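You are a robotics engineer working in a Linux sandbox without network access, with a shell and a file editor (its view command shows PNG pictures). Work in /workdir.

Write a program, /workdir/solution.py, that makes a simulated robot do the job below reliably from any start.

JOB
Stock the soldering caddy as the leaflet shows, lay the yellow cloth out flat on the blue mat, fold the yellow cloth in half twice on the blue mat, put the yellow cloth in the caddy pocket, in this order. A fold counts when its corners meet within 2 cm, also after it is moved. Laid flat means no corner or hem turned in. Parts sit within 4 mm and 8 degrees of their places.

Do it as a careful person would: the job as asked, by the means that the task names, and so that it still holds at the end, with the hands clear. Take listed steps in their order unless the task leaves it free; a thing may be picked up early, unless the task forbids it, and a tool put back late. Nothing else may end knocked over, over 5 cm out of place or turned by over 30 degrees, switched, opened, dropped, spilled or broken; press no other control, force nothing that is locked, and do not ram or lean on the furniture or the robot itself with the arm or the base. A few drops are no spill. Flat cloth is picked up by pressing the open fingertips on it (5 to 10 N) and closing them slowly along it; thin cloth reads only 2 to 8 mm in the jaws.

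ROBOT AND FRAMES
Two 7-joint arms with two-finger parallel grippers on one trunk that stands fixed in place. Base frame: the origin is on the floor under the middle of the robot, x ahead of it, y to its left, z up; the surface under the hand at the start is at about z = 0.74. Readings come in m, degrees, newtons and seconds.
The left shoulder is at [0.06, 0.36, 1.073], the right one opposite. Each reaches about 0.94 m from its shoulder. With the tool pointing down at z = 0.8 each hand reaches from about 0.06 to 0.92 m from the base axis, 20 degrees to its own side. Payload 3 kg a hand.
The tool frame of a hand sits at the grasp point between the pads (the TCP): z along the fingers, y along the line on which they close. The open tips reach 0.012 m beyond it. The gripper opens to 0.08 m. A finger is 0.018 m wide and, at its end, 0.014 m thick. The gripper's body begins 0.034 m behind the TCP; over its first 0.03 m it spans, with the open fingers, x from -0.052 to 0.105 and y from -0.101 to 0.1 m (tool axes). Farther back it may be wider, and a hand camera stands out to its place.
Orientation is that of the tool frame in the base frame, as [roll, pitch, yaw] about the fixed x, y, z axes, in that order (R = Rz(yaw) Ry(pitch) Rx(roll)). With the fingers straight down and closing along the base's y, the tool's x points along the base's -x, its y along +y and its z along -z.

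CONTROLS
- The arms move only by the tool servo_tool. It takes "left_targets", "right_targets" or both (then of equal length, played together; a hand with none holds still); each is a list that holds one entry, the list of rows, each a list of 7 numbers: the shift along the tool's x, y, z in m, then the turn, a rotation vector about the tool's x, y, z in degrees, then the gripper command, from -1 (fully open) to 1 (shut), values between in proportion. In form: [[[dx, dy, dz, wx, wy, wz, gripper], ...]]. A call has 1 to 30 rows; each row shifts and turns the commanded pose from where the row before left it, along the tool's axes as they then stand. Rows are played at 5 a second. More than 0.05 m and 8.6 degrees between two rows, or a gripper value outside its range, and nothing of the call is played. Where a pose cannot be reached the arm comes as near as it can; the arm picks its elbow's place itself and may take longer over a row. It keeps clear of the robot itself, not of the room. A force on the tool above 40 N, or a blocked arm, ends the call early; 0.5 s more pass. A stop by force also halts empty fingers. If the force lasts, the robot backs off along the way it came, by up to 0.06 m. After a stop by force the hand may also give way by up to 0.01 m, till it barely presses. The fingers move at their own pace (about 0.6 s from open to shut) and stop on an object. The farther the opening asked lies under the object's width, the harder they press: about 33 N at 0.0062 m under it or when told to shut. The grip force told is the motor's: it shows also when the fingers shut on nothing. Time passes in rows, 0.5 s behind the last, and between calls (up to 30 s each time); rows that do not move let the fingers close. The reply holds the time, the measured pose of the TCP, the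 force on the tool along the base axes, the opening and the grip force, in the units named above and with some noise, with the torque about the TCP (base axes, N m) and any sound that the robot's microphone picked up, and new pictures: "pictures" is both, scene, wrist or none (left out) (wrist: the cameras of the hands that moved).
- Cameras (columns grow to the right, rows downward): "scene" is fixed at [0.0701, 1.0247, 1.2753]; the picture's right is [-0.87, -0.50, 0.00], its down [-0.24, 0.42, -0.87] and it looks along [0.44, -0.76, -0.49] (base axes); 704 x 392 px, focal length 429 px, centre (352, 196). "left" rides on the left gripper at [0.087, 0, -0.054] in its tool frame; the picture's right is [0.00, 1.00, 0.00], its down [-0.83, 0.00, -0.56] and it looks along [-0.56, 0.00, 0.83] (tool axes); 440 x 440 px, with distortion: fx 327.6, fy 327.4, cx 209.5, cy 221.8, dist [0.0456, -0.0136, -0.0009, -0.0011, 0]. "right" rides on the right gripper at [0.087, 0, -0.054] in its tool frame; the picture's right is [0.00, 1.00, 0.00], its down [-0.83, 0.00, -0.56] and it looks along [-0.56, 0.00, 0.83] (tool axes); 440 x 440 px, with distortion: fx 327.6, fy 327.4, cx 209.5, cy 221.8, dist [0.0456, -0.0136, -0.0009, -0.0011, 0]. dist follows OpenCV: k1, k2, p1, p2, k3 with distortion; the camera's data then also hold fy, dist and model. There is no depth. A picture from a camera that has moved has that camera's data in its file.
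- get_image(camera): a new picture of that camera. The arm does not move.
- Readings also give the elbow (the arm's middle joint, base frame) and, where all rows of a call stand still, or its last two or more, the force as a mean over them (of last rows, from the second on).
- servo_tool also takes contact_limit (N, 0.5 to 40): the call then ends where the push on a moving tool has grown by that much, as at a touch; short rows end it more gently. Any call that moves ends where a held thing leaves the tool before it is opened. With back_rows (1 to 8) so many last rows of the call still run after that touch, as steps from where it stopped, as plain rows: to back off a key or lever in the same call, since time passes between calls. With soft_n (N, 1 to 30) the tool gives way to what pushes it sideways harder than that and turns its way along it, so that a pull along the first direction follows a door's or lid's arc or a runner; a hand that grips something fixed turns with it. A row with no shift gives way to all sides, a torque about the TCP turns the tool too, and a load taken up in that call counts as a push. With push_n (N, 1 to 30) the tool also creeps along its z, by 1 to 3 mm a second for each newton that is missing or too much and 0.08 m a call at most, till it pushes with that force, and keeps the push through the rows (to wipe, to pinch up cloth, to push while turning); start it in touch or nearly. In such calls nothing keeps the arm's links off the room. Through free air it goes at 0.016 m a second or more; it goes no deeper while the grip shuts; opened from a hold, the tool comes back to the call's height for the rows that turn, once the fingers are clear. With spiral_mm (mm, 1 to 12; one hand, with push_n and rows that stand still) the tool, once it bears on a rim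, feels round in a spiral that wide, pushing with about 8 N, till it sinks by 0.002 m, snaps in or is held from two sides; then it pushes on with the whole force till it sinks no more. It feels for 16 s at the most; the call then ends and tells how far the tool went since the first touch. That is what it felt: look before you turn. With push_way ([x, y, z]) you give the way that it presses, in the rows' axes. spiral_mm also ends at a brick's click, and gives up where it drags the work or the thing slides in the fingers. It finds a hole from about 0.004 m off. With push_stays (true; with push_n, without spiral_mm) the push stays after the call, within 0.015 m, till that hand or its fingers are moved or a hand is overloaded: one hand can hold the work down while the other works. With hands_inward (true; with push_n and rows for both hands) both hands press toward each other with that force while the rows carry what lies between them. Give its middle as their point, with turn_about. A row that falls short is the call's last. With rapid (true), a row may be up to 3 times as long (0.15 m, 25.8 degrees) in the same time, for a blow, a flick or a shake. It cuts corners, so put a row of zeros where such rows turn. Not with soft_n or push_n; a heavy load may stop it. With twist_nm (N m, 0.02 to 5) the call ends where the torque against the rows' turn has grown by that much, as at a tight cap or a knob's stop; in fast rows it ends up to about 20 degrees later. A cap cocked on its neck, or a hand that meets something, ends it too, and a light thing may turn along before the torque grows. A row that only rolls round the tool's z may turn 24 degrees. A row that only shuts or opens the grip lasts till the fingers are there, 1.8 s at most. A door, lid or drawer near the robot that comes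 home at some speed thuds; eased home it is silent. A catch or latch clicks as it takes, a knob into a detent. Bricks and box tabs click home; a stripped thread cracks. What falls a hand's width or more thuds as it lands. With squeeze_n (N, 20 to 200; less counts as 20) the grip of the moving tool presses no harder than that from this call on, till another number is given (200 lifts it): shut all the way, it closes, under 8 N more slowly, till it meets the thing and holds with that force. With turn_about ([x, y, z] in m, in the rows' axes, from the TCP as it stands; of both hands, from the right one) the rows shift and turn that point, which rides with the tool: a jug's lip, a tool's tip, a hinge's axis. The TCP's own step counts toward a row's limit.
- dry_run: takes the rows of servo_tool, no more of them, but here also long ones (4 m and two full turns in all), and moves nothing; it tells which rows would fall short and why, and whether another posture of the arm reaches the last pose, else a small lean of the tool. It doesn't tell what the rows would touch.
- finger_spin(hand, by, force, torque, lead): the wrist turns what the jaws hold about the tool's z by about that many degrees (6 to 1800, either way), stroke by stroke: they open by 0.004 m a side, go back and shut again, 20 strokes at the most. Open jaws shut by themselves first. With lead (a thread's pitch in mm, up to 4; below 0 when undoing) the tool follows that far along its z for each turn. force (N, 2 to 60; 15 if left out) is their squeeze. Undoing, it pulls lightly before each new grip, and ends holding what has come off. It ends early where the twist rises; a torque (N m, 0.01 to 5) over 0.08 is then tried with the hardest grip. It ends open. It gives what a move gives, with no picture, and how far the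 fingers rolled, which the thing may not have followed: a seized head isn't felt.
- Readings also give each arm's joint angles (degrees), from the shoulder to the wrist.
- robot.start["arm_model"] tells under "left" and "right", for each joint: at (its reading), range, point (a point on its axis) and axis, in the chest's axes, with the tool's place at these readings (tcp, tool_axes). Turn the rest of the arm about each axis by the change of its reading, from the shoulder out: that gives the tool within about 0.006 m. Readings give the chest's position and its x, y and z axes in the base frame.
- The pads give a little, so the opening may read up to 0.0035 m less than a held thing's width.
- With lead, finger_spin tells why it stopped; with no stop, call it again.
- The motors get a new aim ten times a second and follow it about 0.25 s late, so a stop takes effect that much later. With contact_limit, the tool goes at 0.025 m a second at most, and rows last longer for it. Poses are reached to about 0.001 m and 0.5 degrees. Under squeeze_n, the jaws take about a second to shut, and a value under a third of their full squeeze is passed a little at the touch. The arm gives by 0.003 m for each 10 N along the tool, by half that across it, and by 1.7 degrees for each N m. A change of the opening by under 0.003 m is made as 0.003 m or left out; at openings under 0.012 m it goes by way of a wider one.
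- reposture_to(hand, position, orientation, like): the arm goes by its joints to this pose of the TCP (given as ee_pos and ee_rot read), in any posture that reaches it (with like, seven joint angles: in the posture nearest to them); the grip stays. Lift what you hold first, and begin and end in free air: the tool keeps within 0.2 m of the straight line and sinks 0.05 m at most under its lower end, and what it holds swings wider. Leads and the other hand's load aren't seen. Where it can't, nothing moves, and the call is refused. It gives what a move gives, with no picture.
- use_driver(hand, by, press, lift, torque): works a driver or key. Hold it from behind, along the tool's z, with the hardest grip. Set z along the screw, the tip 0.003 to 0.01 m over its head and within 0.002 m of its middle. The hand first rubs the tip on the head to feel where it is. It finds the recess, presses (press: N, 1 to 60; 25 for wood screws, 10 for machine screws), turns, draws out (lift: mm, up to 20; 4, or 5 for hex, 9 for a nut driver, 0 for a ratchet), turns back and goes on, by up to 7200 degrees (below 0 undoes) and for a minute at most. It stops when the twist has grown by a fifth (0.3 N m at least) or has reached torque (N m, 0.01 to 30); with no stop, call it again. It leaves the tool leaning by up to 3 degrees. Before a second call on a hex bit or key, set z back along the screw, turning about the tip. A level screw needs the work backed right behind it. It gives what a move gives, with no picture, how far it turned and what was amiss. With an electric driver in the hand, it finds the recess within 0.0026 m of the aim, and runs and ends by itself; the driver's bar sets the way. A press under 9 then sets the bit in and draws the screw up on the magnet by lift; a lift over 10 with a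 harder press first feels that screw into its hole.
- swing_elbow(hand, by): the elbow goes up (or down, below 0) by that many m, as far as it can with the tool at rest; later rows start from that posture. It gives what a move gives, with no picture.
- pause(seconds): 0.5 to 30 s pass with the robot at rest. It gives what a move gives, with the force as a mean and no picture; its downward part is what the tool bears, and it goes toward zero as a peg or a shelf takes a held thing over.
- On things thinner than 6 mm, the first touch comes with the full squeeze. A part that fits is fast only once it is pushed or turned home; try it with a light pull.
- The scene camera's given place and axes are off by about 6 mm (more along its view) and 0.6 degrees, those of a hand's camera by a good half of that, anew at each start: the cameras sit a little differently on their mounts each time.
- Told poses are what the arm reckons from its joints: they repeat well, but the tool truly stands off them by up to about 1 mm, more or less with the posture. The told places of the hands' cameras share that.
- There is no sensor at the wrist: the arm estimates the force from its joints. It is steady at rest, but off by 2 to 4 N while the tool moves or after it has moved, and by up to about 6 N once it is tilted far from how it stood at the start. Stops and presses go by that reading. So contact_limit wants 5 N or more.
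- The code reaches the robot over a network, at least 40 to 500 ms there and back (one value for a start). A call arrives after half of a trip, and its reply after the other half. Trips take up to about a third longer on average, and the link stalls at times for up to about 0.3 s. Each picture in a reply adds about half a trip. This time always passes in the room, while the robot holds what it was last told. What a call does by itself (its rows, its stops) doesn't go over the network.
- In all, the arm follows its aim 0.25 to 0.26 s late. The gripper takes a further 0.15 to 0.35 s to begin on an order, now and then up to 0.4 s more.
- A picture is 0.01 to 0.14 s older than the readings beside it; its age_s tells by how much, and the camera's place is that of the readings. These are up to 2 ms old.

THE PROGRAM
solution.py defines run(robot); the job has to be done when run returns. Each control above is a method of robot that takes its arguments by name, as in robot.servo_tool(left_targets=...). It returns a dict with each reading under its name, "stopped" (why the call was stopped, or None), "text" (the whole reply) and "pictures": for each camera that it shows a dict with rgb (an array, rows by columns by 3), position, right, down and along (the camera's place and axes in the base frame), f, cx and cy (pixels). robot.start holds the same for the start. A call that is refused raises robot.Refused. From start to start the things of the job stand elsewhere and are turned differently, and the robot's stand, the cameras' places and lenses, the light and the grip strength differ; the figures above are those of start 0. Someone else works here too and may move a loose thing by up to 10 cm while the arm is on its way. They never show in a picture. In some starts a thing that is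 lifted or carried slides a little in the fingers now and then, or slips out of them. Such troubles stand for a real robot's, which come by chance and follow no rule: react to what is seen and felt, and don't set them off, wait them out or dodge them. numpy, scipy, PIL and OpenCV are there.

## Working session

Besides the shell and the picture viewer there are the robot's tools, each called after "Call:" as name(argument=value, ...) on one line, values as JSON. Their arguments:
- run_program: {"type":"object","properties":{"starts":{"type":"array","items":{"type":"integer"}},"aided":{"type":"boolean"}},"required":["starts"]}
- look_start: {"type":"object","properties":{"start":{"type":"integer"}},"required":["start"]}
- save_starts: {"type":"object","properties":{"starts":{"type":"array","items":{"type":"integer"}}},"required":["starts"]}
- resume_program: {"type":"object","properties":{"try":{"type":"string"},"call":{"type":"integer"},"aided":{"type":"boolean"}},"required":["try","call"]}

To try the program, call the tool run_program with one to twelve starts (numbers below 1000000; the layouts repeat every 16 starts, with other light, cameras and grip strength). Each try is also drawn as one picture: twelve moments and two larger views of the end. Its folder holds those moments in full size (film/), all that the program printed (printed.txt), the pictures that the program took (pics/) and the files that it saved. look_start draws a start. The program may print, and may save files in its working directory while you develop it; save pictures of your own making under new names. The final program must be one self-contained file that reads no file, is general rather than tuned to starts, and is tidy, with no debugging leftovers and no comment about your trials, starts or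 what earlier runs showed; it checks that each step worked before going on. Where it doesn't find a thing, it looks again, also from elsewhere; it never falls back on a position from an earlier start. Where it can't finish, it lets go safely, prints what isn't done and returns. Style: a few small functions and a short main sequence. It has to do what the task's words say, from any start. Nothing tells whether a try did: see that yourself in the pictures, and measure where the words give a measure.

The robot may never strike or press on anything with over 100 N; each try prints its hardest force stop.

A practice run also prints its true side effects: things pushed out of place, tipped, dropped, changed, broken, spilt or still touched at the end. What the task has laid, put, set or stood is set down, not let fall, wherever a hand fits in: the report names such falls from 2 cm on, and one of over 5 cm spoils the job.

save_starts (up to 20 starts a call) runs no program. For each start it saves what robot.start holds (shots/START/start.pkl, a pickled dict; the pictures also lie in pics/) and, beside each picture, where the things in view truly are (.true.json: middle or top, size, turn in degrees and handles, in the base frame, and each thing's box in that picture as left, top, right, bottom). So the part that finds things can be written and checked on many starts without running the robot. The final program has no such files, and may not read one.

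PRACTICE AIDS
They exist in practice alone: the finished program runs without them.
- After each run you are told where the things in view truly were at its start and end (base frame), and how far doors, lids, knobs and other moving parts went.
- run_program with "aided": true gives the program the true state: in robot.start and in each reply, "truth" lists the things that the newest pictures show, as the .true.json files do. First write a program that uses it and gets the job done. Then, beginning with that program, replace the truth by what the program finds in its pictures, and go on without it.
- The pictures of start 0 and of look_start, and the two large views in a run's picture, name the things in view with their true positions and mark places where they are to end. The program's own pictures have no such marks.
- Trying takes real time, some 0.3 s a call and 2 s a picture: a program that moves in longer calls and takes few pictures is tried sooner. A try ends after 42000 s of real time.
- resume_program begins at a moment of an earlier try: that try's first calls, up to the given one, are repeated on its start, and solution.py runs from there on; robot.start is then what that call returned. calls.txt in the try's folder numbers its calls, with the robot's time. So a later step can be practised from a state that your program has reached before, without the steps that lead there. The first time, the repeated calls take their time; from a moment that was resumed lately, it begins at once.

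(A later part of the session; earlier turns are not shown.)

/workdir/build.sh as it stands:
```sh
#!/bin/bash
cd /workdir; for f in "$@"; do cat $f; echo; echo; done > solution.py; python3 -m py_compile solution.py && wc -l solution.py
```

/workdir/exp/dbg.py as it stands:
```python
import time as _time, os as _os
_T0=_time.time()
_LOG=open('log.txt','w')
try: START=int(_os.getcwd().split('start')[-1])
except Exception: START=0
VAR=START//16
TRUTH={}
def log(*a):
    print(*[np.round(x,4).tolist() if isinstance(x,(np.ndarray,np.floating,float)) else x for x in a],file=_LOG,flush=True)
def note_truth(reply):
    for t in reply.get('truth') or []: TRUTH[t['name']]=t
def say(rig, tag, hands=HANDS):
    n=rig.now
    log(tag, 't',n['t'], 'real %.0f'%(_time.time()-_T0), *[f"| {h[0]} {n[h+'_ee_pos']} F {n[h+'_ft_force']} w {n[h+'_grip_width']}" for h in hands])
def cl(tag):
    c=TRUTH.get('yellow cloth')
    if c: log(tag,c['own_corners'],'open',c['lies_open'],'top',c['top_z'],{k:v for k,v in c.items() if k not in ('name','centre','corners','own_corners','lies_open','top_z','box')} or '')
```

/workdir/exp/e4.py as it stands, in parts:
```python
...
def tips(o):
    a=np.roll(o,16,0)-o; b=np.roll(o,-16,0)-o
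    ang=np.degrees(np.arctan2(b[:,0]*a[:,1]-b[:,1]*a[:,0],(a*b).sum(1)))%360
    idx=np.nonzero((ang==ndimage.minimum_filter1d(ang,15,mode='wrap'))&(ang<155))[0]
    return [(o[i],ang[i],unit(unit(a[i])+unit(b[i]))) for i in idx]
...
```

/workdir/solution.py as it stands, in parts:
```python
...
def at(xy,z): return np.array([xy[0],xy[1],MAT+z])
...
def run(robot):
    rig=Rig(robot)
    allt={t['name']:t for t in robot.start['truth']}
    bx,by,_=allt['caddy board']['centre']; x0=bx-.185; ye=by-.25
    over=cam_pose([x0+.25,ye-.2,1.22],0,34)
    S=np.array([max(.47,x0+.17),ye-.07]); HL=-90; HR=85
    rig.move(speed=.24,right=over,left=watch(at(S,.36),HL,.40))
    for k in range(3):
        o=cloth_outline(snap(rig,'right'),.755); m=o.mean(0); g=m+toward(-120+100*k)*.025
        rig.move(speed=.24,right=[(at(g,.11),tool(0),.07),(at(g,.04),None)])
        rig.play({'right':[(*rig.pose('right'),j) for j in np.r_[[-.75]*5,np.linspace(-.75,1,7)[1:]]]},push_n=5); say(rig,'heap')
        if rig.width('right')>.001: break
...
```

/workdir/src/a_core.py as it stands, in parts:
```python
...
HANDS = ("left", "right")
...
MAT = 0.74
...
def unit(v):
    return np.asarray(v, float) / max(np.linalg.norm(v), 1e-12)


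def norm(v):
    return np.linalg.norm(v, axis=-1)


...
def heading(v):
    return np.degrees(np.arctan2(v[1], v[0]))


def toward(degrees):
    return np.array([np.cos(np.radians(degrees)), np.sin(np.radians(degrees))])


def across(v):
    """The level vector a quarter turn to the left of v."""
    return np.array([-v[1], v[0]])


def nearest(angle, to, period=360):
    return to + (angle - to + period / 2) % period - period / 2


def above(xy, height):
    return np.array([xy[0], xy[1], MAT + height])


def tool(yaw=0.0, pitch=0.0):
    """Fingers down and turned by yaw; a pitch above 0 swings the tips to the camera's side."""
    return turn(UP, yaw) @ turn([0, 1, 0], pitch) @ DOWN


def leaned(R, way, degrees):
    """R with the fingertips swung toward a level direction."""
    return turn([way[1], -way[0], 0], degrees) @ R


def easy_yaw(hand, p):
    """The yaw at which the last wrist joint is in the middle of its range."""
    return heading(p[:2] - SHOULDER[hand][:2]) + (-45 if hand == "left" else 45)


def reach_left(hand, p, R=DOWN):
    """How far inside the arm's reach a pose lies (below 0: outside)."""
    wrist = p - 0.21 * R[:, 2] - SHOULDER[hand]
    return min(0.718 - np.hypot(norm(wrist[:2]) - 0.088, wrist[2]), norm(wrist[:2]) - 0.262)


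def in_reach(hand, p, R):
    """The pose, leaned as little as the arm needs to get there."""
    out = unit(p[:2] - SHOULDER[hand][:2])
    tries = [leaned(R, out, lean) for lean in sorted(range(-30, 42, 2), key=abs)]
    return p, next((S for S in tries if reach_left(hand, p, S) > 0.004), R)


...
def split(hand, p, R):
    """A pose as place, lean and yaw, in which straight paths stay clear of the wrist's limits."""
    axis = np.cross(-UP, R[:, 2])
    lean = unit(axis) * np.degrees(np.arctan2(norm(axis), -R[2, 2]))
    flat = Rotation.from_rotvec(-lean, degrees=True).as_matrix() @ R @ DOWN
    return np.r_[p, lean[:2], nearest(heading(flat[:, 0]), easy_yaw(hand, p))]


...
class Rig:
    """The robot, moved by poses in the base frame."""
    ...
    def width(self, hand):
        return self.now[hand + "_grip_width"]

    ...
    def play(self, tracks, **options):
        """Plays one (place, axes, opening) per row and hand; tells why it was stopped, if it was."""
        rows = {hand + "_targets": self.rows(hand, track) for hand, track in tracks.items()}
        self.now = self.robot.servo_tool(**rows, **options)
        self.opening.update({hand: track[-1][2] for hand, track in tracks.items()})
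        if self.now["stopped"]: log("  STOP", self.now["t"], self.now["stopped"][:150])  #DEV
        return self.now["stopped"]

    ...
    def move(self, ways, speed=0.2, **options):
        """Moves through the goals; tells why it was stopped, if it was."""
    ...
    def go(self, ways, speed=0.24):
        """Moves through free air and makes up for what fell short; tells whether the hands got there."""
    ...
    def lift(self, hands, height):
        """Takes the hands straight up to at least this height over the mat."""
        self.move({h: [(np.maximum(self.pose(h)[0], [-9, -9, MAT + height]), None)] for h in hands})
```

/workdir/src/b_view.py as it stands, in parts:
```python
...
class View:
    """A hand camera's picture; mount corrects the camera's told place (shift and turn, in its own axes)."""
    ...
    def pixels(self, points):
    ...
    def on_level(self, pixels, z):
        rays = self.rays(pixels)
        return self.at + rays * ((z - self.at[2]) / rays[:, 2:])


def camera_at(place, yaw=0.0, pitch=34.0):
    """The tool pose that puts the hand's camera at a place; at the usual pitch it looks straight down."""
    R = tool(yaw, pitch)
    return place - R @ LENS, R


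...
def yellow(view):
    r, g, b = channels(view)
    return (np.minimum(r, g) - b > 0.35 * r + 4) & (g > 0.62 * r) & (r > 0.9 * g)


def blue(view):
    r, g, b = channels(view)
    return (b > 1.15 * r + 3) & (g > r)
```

```bash
cd /workdir && cat > src/e_cloth.py <<'E'
# ---------------------------------------------------------------- the cloth: its shape

SIDE = 0.28
STEP = 0.002
BITE = 0.037
GAP = 0.013
INSET = 0.018


class Shape:
    """The cloth's outline on the mat, counterclockwise in even steps, with its tips."""

    def __init__(self, points):
        ring = np.r_[points, points[:1]]
        along = np.r_[0, np.cumsum(norm(np.diff(ring, axis=0)))]
        ring = np.stack([np.interp(np.arange(0, along[-1], STEP), along, c) for c in ring.T], 1)
        area = cv2.contourArea(ring.astype(np.float32), oriented=True)
        self.ring = ndimage.gaussian_filter1d(ring if area > 0 else ring[::-1], 0.7, axis=0, mode="wrap")
        self.area, self.middle = abs(area), ring.mean(0)
        back, ahead = (np.roll(self.ring, k, 0) - self.ring for k in (12, -12))
        angle = (heading(back.T) - heading(ahead.T)) % 360
        self.tips = list(np.nonzero((angle == ndimage.minimum_filter1d(angle, 21, mode="wrap")) & (angle < 140))[0])

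    def __getitem__(self, index):
        return self.ring[index % len(self.ring)]

    def between(self, i, j):
        return self[np.arange(i, j + np.sign(j - i), np.sign(j - i))]

    def line(self, i, j):
        """A point of the outline between two indices, and the outward normal there."""
        points = self.between(min(i, j), max(i, j))
        half = len(points) // 2
        return points.mean(0), -across(unit(points[-half:].mean(0) - points[:half].mean(0)))

    def waviness(self, i, j):
        points = self.between(i, j)
        return abs((points - points[0]) @ across(unit(points[-1] - points[0]))).max()

    def corner(self, i):
        """Where the hems at a tip would meet, and how much (0 to 1) the tip looks like a flat corner."""
        (a, m), (b, n) = self.line(i - 28, i - 7), self.line(i + 7, i + 28)
        if abs(m @ n) > 0.8:
            return self[i], 0.0
        meet = np.linalg.solve([m, n], [a @ m, b @ n])
        missing = norm(self.between(i - 8, i + 8) - meet).min()
        wavy = sum(self.waviness(i + 2 * s, i + 55 * s) for s in (-1, 1))
        return meet, np.exp(-(m @ n / 0.33) ** 2 - (missing / 0.012) ** 2 - (wavy / 0.028) ** 2)

    def rectangle(self, u):
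        """The corners near left, far left, far right and near right, u being the way from near to far."""
        ends = [int(np.argmax(self.ring @ (a * u + b * across(u)))) for a, b in ((-1, 1), (1, 1), (1, -1), (-1, -1))]
        return np.array([self.corner(i)[0] for i in ends]), ends

    def is_flat(self, u):
        corners, ends = self.rectangle(u)
        sides = norm(corners - np.roll(corners, 1, 0))
        missing = [norm(self.ring - c).min() for c in corners]
        dents = [self.waviness(i, i + (j - i) % len(self.ring)) if i != j else 1 for i, j in zip(ends, np.roll(ends, 1))]
        log("  flat?", self.area / SIDE ** 2, sides, np.array(missing), np.array(dents))  #DEV
        return self.area > 0.95 * SIDE ** 2 and abs(sides - SIDE).max() < 0.014 and max(missing) < 0.007 and max(dents) < 0.014


def cloth_in(view):
    outlines, _ = cv2.findContours(yellow(view).astype(np.uint8), cv2.RETR_EXTERNAL, cv2.CHAIN_APPROX_NONE)
    points = view.on_level(max(outlines, key=cv2.contourArea)[:, 0], MAT + 0.002)[:, :2]
    return Shape(points)


def look_at_cloth(rig, bench):
    rig.go({"right": [(*camera_at(above(bench.corner + [0.25, -0.2], 0.48)), 0.08)],
            "left": [(above(bench.corner + [0.16, 0.2], 0.3), tool(-60), 0.08)]})
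    view = rig.view("right")
    bench.note_obstacles(view)
    cl("state")  #DEV
    return cloth_in(view)


# ---------------------------------------------------------------- the cloth: taking it and laying it

class Pinch:
    """A grip on the cloth's edge: one finger on the mat outside it, the other on the cloth."""

    def __init__(self, hand, point, normal, camera_side):
        self.hand, self.point, self.normal = hand, point, normal
        self.yaw = heading(across(normal) * -np.sign(across(normal) @ camera_side))
        self.start = point - normal * (BITE - GAP) / 2
        self.end = point - normal * BITE

    def pose(self, xy, height):
        return in_reach(self.hand, above(xy, height), leaned(tool(self.yaw), -self.normal, 3))

    def margin(self, bench):
        """The least room that the reach, the leaflet, the board and the mat's edge leave to this grip."""
        p, R = above(self.start, 0.014), tool(self.yaw)
        finger = self.point + self.normal * (GAP + 0.014)
        wrist = abs(nearest(self.yaw - easy_yaw(self.hand, p), 0))
        return min(reach_left(self.hand, p) + 0.01, bench.room_for_hand(p, R), bench.room_on_mat(finger), (150 - wrist) / 1000)


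def pinch_up(rig, pinches):
    """Presses the open fingers on the cloth's edge and shuts them toward the inner one."""
    if not rig.go({g.hand: [(*g.pose(g.start, 0.1), BITE + GAP)] for g in pinches}):
        return False
    if rig.move({g.hand: [g.pose(g.start, 0.04), g.pose(g.start, 0.032), g.pose(g.start, 0.024), g.pose(g.start, 0.021)] for g in pinches}):
        return False
    shut = np.r_[np.zeros(4), np.linspace(0, 1, 10)[1:], 1]
    moved = np.r_[0, shut[:-1]] * (0 if VAR % 2 else 1)  #DEV
    rig.play({g.hand: [(rig.pose(g.hand)[0] + np.r_[g.end - g.start, 0] * m, rig.pose(g.hand)[1], (BITE + GAP) * (1 - s))
                       for s, m in zip(shut, moved)] for g in pinches}, push_n=6, pictures="wrist")
    if any(rig.width(g.hand) > 0.016 for g in pinches):
        rig.play({g.hand: [(*rig.pose(g.hand), 0)] * 3 for g in pinches})
    say(rig, "pinched", [g.hand for g in pinches])  #DEV
    return holds_cloth(rig, [g.hand for g in pinches])


def holds_cloth(rig, hands):
    return all(rig.width(hand) > 0.0009 for hand in hands)


def let_go(rig, hands, way):
    """Opens the fingers and strokes the hem that stood between them down along the way."""
    say(rig, "let go", hands)  #DEV
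    steps = [(0, 0, 0.024), (0, 0, 0.024), (0.011, 0, 0.024), (0.024, 0.001, 0.024), (0.037, 0.003, 0.024), (0.045, 0.03, 0.03), (0.045, 0.07, 0.04)]
    rig.play({h: [(rig.pose(h)[0] + np.r_[way * s, up], rig.pose(h)[1], opening) for s, up, opening in steps] for h in hands})
    rig.lift(hands, 0.16)


def sweep(rig, bench, shape, attempt):
    """Lifts the cloth with one hand and draws it out, so that a corner of it trails."""
    spot = shape.middle + toward(-120 + 100 * attempt) * 0.02
    far_end = bench.corner + [0.34, -0.33]
    way = unit([1, -0.95])
    rig.go({"right": [(above(spot, 0.12), tool(10), 0.06)]})
    rig.move({"right": [(above(spot, 0.04), None)]})
    rig.play({"right": [(*rig.pose("right"), 0.06 * s) for s in np.r_[np.ones(5), np.linspace(1, 0, 7)[1:]]]}, push_n=5)
    say(rig, "heap", ["right"])  #DEV
    R = tool(heading(way) + 90)
    if holds_cloth(rig, ["right"]):
        rig.go({"right": [(above(spot, 0.2), None), in_reach("right", above(far_end - way * 0.42, 0.4), R)]})
        rig.move({"right": [(above(far_end - way * 0.04, 0.045), R), (above(far_end, 0.026), R)]})
    let_go(rig, ["right"], way)


def spread_choices(shape):
    """Pairs of places on the outline to lift the cloth by, each with its worth; the first is a corner."""
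    looks = {i: shape.corner(i)[1] for i in shape.tips}
    for i, s in itertools.product(shape.tips, (-1, 1)):
        first = shape.line(i + 3 * s, i + 15 * s)
        for k in range(80, 200):
            j = i + k * s
            length, other = norm(shape[j] - shape[i]), looks.get(j % len(shape.ring))
            if other is not None and abs(length - SIDE) < 0.03:
                worth = looks[i] + other + (0.5 + looks[i] * other) * np.exp(-((length - SIDE) / 0.018) ** 2)
                yield worth - 8 * shape.waviness(i, j), True, first, shape.line(j - 15 * s, j - 3 * s)
            elif k % 4 == 0 and 0.17 < length < 0.25 and shape.waviness(j - 14, j + 14) < 0.008:
                worth = 1.5 * looks[i] - 2 * abs(length - 0.2) - 10 * shape.waviness(j - 14, j + 14)
                yield worth - 5 * shape.waviness(i, j), False, first, shape.line(j - 9, j + 9)


def plan_spread(shape, bench, tried):
    """The best two grips that the hands can take, and the hand at the corner."""
    plans = []
    for (worth, whole, *places), hands in itertools.product(spread_choices(shape), (HANDS, HANDS[::-1])):
        apart = places[0][0] - places[1][0]
        grips = {h: Pinch(h, *place, apart * s) for h, place, s in zip(hands, places, (1, -1))}
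        line = nearest(heading(grips["left"].point - grips["right"].point), 80)
        if -12 < line < 165 and norm(grips["left"].end - grips["right"].end) > 0.14:
            worth -= abs(line - 70) / 600 + (0.45 if hands[0] == "right" and not whole else 0)
            worth -= sum(0.2 * any(norm(g.point - p) < 0.05 for p in points) for g in grips.values() for points in tried)
            plans.append((worth, whole, grips, "left" if whole else hands[0]))
    for worth, whole, grips, lead in sorted(plans, key=lambda plan: -plan[0]):
        if min(g.margin(bench) for g in grips.values()) > 0:
            log("  plan", worth, whole, lead, grips["left"].point, grips["right"].point)  #DEV
            return worth, whole, grips, lead


def spread(rig, bench, shape, grips, lead, lay):
    """Lifts the cloth with both hands till it hangs free and lays it down from far to near."""
    if not pinch_up(rig, grips.values()):
        return let_go(rig, HANDS, np.zeros(2))
    corner, u = lay
    left, right = (rig.pose(h)[0][:2] for h in HANDS)
    half, line = norm(left - right) / 2, nearest(heading(left - right), 80)
    end = corner + u * BITE - across(u) * (INSET + half if lead == "left" else SIDE - INSET - half)

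    def both(middle, height, angle):
        return {h: in_reach(h, above(middle + toward(angle) * half * s, height), tool(grips[h].yaw + angle - line))
                for h, s in zip(HANDS, (1, -1))}

    def carry(path, speed):
        poses = [both(*stage) for stage in path]
        return rig.move({h: [pose[h] for pose in poses] for h in HANDS}, speed)

    start, top, angle = (left + right) / 2, end + u * 0.33, heading(u) + 90
    lifted = start + (shape.middle - start) * 0.5
    carry([(start, 0.05, line), (lifted, 0.26, line)]
          + [(lifted + (top - lifted) * s, 0.34, line + (angle - line) * s) for s in (0.2, 0.4, 0.6, 0.8, 1)], 0.2)
    say(rig, "hang"); rig.robot.get_image(camera="right")  #DEV
    carry([(end + u * s, z, angle) for s, z in ((0.33, 0.33), (0.31, 0.275), (0.22, 0.195), (0.13, 0.115), (0.035, 0.038), (0, 0.02))], 0.16)
    let_go(rig, HANDS, -u)


def lay_flat(rig, bench):
    """Works the cloth open step by step; gives its shape once it lies flat where it can be folded."""
    tried, sweeps = [], 0
    for attempt in range(7):
        shape = look_at_cloth(rig, bench)
        lay = bench.place_for_cloth()
        if shape.is_flat(lay[1]):
            return shape
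        plan = plan_spread(shape, bench, tried)
        if plan and shape.area > 0.3 * SIDE ** 2 and (attempt or plan[0] > 1):
            _, whole, grips, lead = plan
            spread(rig, bench, shape, grips, lead, lay if whole else (lay[0] + [0.02, -0.025], lay[1]))
            tried = [[rig.pose(h)[0][:2] for h in HANDS]]
        else:
            sweep(rig, bench, shape, sweeps)
            tried, sweeps = [[rig.pose("right")[0][:2]]], sweeps + 1


def fold(rig, pinches, targets, layers):
    """Carries the pinched edge over in an arc and lays it on the target points."""
    if not pinch_up(rig, pinches):
        return let_go(rig, [g.hand for g in pinches], np.zeros(2))
    ways = {}
    for g, target in zip(pinches, targets):
        start, way = rig.pose(g.hand)[0][:2], unit(target - g.point)
        end = target - way * BITE
        ways[g.hand] = [in_reach(g.hand, above(start + (end - start) * (1 - np.cos(a)) / 2,
                                               0.016 + (0.002 + 0.0025 * layers) * a / np.pi + 0.4 * norm(end - start) * np.sin(a)), tool(g.yaw))
                        for a in np.linspace(0, np.pi, 15)[1:]]
    rig.move(ways, 0.12)
    let_go(rig, list(ways), way)


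def fold_twice(rig, bench, shape):
    u = bench.place_for_cloth()[1]
    (near_left, far_left, far_right, near_right), _ = shape.rectangle(u)
    u, v = unit(far_left + far_right - near_left - near_right), unit(far_left - far_right)
    pinches = [Pinch("left", far_left - v * INSET, u, v), Pinch("right", far_right + v * INSET, u, -v)]
    log("  margins", [g.margin(bench) for g in pinches])  #DEV
    w = unit(near_left - near_right)
    fold(rig, pinches, [near_left - w * INSET, near_right + w * INSET], 2)
    shape = look_at_cloth(rig, bench)
    (near_left, far_left, far_right, near_right), _ = shape.rectangle(u)
    log("  once", shape.rectangle(u)[0])  #DEV
    fold(rig, [Pinch("right", (near_right + far_right) / 2, -v, -u)], [(near_left + far_left) / 2], 4)
    shape = look_at_cloth(rig, bench)
    log("  twice", shape.rectangle(u)[0])  #DEV
    return shape, u


def pocket_cloth(rig, bench, shape, u):
    (near_left, far_left, far_right, near_right), _ = shape.rectangle(u)
    grip = Pinch("right", (near_left + far_left) / 2, across(u), -u)
    if not pinch_up(rig, [grip]):
        return let_go(rig, ["right"], np.zeros(2))
    way = np.array([1.0, 0.0])
    end, R = bench.pocket - way * (0.07 - BITE), tool(90)
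    rig.go({"right": [(above(grip.end - across(u) * 0.02, 0.05), None), (above(shape.middle, 0.18), None), (above(end + way * 0.12, 0.19), R)]}, 0.16)
    rig.move({"right": [(above(end + way * s, z), R) for s, z in ((0.12, 0.15), (0.02, 0.06), (0, 0.042))]}, 0.1)
    steps = [(0, 0, 0.024), (0, 0, 0.024), (0.011, 0, 0.024), (0.024, 0.003, 0.024), (0.03, 0.03, 0.03), (0.03, 0.07, 0.04)]
    rig.play({"right": [(rig.pose("right")[0] + np.r_[-way * s, up], R, opening) for s, up, opening in steps]})
    rig.go({"right": [camera_at(above(bench.pocket, 0.35))]})
    rig.view("right")
    cl("pocket")  #DEV


E
cat > src/c_bench.py <<'E'
class Bench:
    """Where things stand. corner: the mat's near edge in line with the board's right end."""

    def __init__(self, board):
        self.corner = board + [-0.185, -0.25]
        self.pocket = board + [0.0, -0.129]
        self.obstacles = np.zeros((0, 2))

    def note_obstacles(self, view):
        """Notes what stands on the mat behind the free strip."""
        grid = self.corner + np.mgrid[0.345:0.47:0.005, -0.3:0.1:0.005].reshape(2, -1).T
        free = cv2.morphologyEx((blue(view) | yellow(view)).astype(np.uint8), cv2.MORPH_CLOSE, np.ones((5, 5)))
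        u, v = view.pixels(np.c_[grid, np.full(len(grid), MAT)]).T
        self.obstacles = grid[ndimage.map_coordinates(free, [v, u], order=0, cval=1) == 0]

    def room_for_hand(self, p, R):
        if not len(self.obstacles):
            return 0.1
        x, y = ((self.obstacles - p[:2]) @ R[:2, :2]).T
        boxes = ((0, 0.028, 0.102), (0.032, 0.084, 0.02))
        return min(np.maximum(abs(x - middle) - a, abs(y) - b).min() for middle, a, b in boxes) + 0.008

    def room_on_mat(self, xy):
        x, y = xy - self.corner
        return min(x + 0.008, max(-y - 0.006, 0.04 - x, x - 0.33))

    def place_for_cloth(self):
        """The near left corner of the flat cloth and the way from near to far, with the most room for folding."""
        def room(corner, u):
            v = across(u)
            far, right = corner + u * SIDE, corner - v * SIDE
            grips = [Pinch(h, point, u * s, v * side) for s, row in ((1, far), (-1, corner))
                     for h, point, side in (("left", row - v * INSET, 1), ("right", row - v * (SIDE - INSET), -1))]
            margins = [min(reach_left(g.hand, above(g.start, 0.014)), self.room_for_hand(above(g.start, 0), tool(g.yaw))) for g in grips]
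            return min(*margins, self.corner[1] - far[1] - 0.02, right[1] - self.corner[1] + 0.41)
        return max(((self.corner + [0.022, y], toward(a)) for y in np.arange(-0.15, -0.04, 0.01) for a in range(0, 23, 2)),
                   key=lambda lay: room(*lay))


E
cat > exp/e7.py <<'E'
def run(robot):
    rig=Rig(robot); note_truth(robot.start)
    bench=Bench(np.array(TRUTH['caddy board']['centre'][:2]))
    shape=lay_flat(rig,bench)
    log('lay',bench.corner,bench.place_for_cloth()[0]-bench.corner,heading(bench.place_for_cloth()[1]))
    if shape:
        shape,u=fold_twice(rig,bench,shape)
        pocket_cloth(rig,bench,shape,u)
    say(rig,'end')
E
./build.sh src/a_core.py src/b_view.py exp/dbg.py src/c_bench.py src/e_cloth.py exp/e7.py
cat > off.py <<'E'
# offline helpers: load solution.py as a module, load saved pictures as shots
import json,glob,os,cv2,numpy as np,importlib.util,sys
os.makedirs('/tmp/off',exist_ok=True); _c=os.getcwd(); os.chdir('/tmp/off')
spec=importlib.util.spec_from_file_location('S','/workdir/solution.py'); S=importlib.util.module_from_spec(spec); spec.loader.exec_module(S); os.chdir(_c)
def shot(f):
    j=json.load(open(f[:-3]+'json')); d={k:(np.array(v) if isinstance(v,list) else v) for k,v in j.items()}
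    d['rgb']=np.ascontiguousarray(cv2.imread(f)[:,:,::-1]); return d
def view(f): return S.View(shot(f),np.zeros(6))
def start_truth(s):
    T={}
    for f in glob.glob(f'/workdir/shots/{s%16}/pics/*.true.json'):
        d=json.load(open(f)); d=d if isinstance(d,list) else d.get('things',d)
        for t in d: T[t['name']]=t
    return T
def pics(run,cam='right'): return sorted(glob.glob(run+f'/pics/*{cam}.png'),key=lambda f:int(os.path.basename(f).split('_')[0]))
def grid(ims,cols,out='/workdir/v/m.png'):
    ims=list(ims)
    while len(ims)%cols: ims.append(ims[0]*0)
    cv2.imwrite(out,np.vstack([np.hstack(ims[i:i+cols]) for i in range(0,len(ims),cols)]))
E
cat > t_plan.py <<'E'
from off import *
import time
ims=[]
for run in sorted(sum((glob.glob('runs/'+a+'*') for a in sys.argv[1:]),[])):
    s=int(run.split('start')[1]); b=S.Bench(np.array(start_truth(s)['caddy board']['centre'][:2])); last=None
    for f in pics(run)[1:]:
        v=view(f)
        if v.at[2]<1.15 or v.R[2,2]>-.95: continue
        sh=S.cloth_in(v)
        if sh.area<.4*.28**2 or (last and abs(sh.area/last-1)<.04): continue
        last=sh.area; t=time.time(); b.note_obstacles(v); lay=b.place_for_cloth(); pl=S.plan_spread(sh,b,[]); dt=time.time()-t
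        im=v.rgb[:,:,::-1].copy(); P=lambda p: tuple(v.pixels(S.above(p,0)).astype(int).tolist())
        for p in b.obstacles: cv2.circle(im,P(p),1,(0,0,255),-1)
        c,u=lay; w=S.across(u); cv2.polylines(im,[np.array([P(c),P(c+u*.28),P(c+u*.28-w*.28),P(c-w*.28)])],True,(255,255,255),1)
        if pl:
            for h,g in pl[2].items(): cv2.line(im,P(g.end),P(g.point+g.normal*.013),(0,0,255) if h=='right' else (255,0,0),4)
        im=im[::-1,::-1].copy()
        for i in sh.tips: x,y=P(sh[i]); cv2.putText(im,'%.1f'%sh.corner(i)[1],(439-x-10,439-y),0,.55,(255,255,255),2)
        cv2.putText(im,'%d %s %s t%.1f'%(s,'%.2f %s'%pl[:2] if pl else None,sh.is_flat(u),dt),(5,430),0,.6,(0,255,255),2)
        ims.append(cv2.resize(im,(320,320),interpolation=cv2.INTER_AREA))
grid(ims,6)
E
python3 t_plan.py 006 008
```

```text
574 solution.py
```

View /workdir/v/m.png

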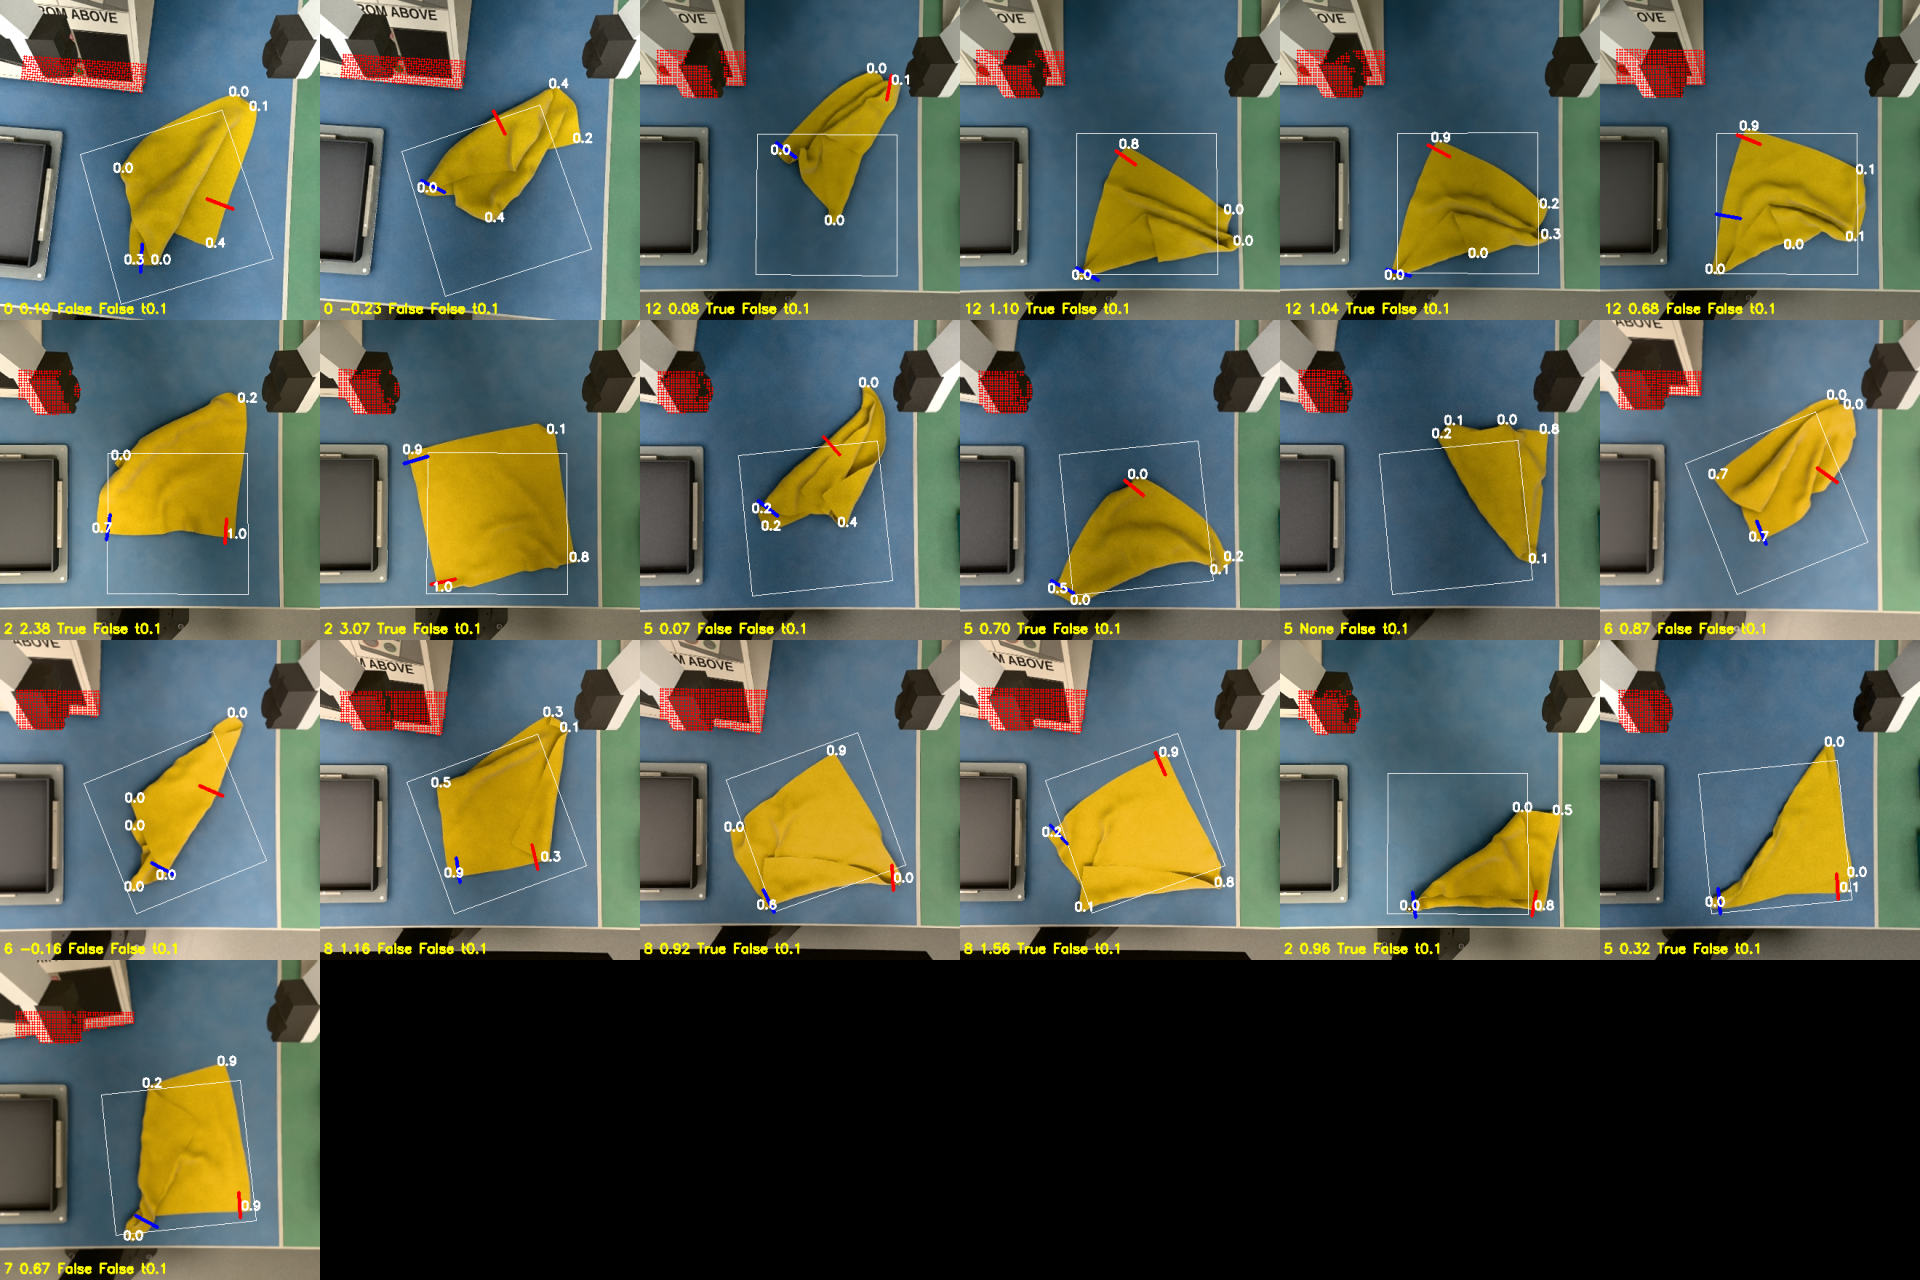

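```bash
cd /workdir && python3 - <<'E'
import re
s=open('src/e_cloth.py').read()
s=s.replace('''def look_at_cloth(rig, bench):
    rig.go({"right": [(*camera_at(above(bench.corner + [0.25, -0.2], 0.48)), 0.08)],
            "left": [(above(bench.corner + [0.16, 0.2], 0.3), tool(-60), 0.08)]})
    view = rig.view("right")
    bench.note_obstacles(view)
    cl("state")  #DEV
    return cloth_in(view)
''','''def look_down(rig, bench, spot):
    rig.go({"right": [(*camera_at(above(bench.corner + spot, 0.48)), 0.08)],
            "left": [(above(bench.corner + [0.16, 0.2], 0.3), tool(-60), 0.08)]})
    return rig.view("right")


def look_at_cloth(rig, bench):
    view = look_down(rig, bench, [0.25, -0.2])
    cl("state")  #DEV
    return cloth_in(view)
''')
s=s.replace('''    tried, sweeps = [], 0
''','''    tried, sweeps = [], 0
    bench.note_obstacles(look_down(rig, bench, [0.37, -0.17]))
''')
s=s.replace("0.17 < length < 0.25","0.155 < length < 0.25").replace("range(80, 200)","range(76, 200)").replace('.end) > 0.14','.end) > 0.13')
s=s.replace('''    moved = np.r_[0, shut[:-1]] * (0 if VAR % 2 else 1)  #DEV''','''    moved = np.r_[0, shut[:-1]] * (0 if VAR % 2 else 1)''')
open('src/e_cloth.py','w').write(s)
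E
./build.sh src/a_core.py src/b_view.py exp/dbg.py src/c_bench.py src/e_cloth.py exp/e7.py
```

```text
578 solution.py
```

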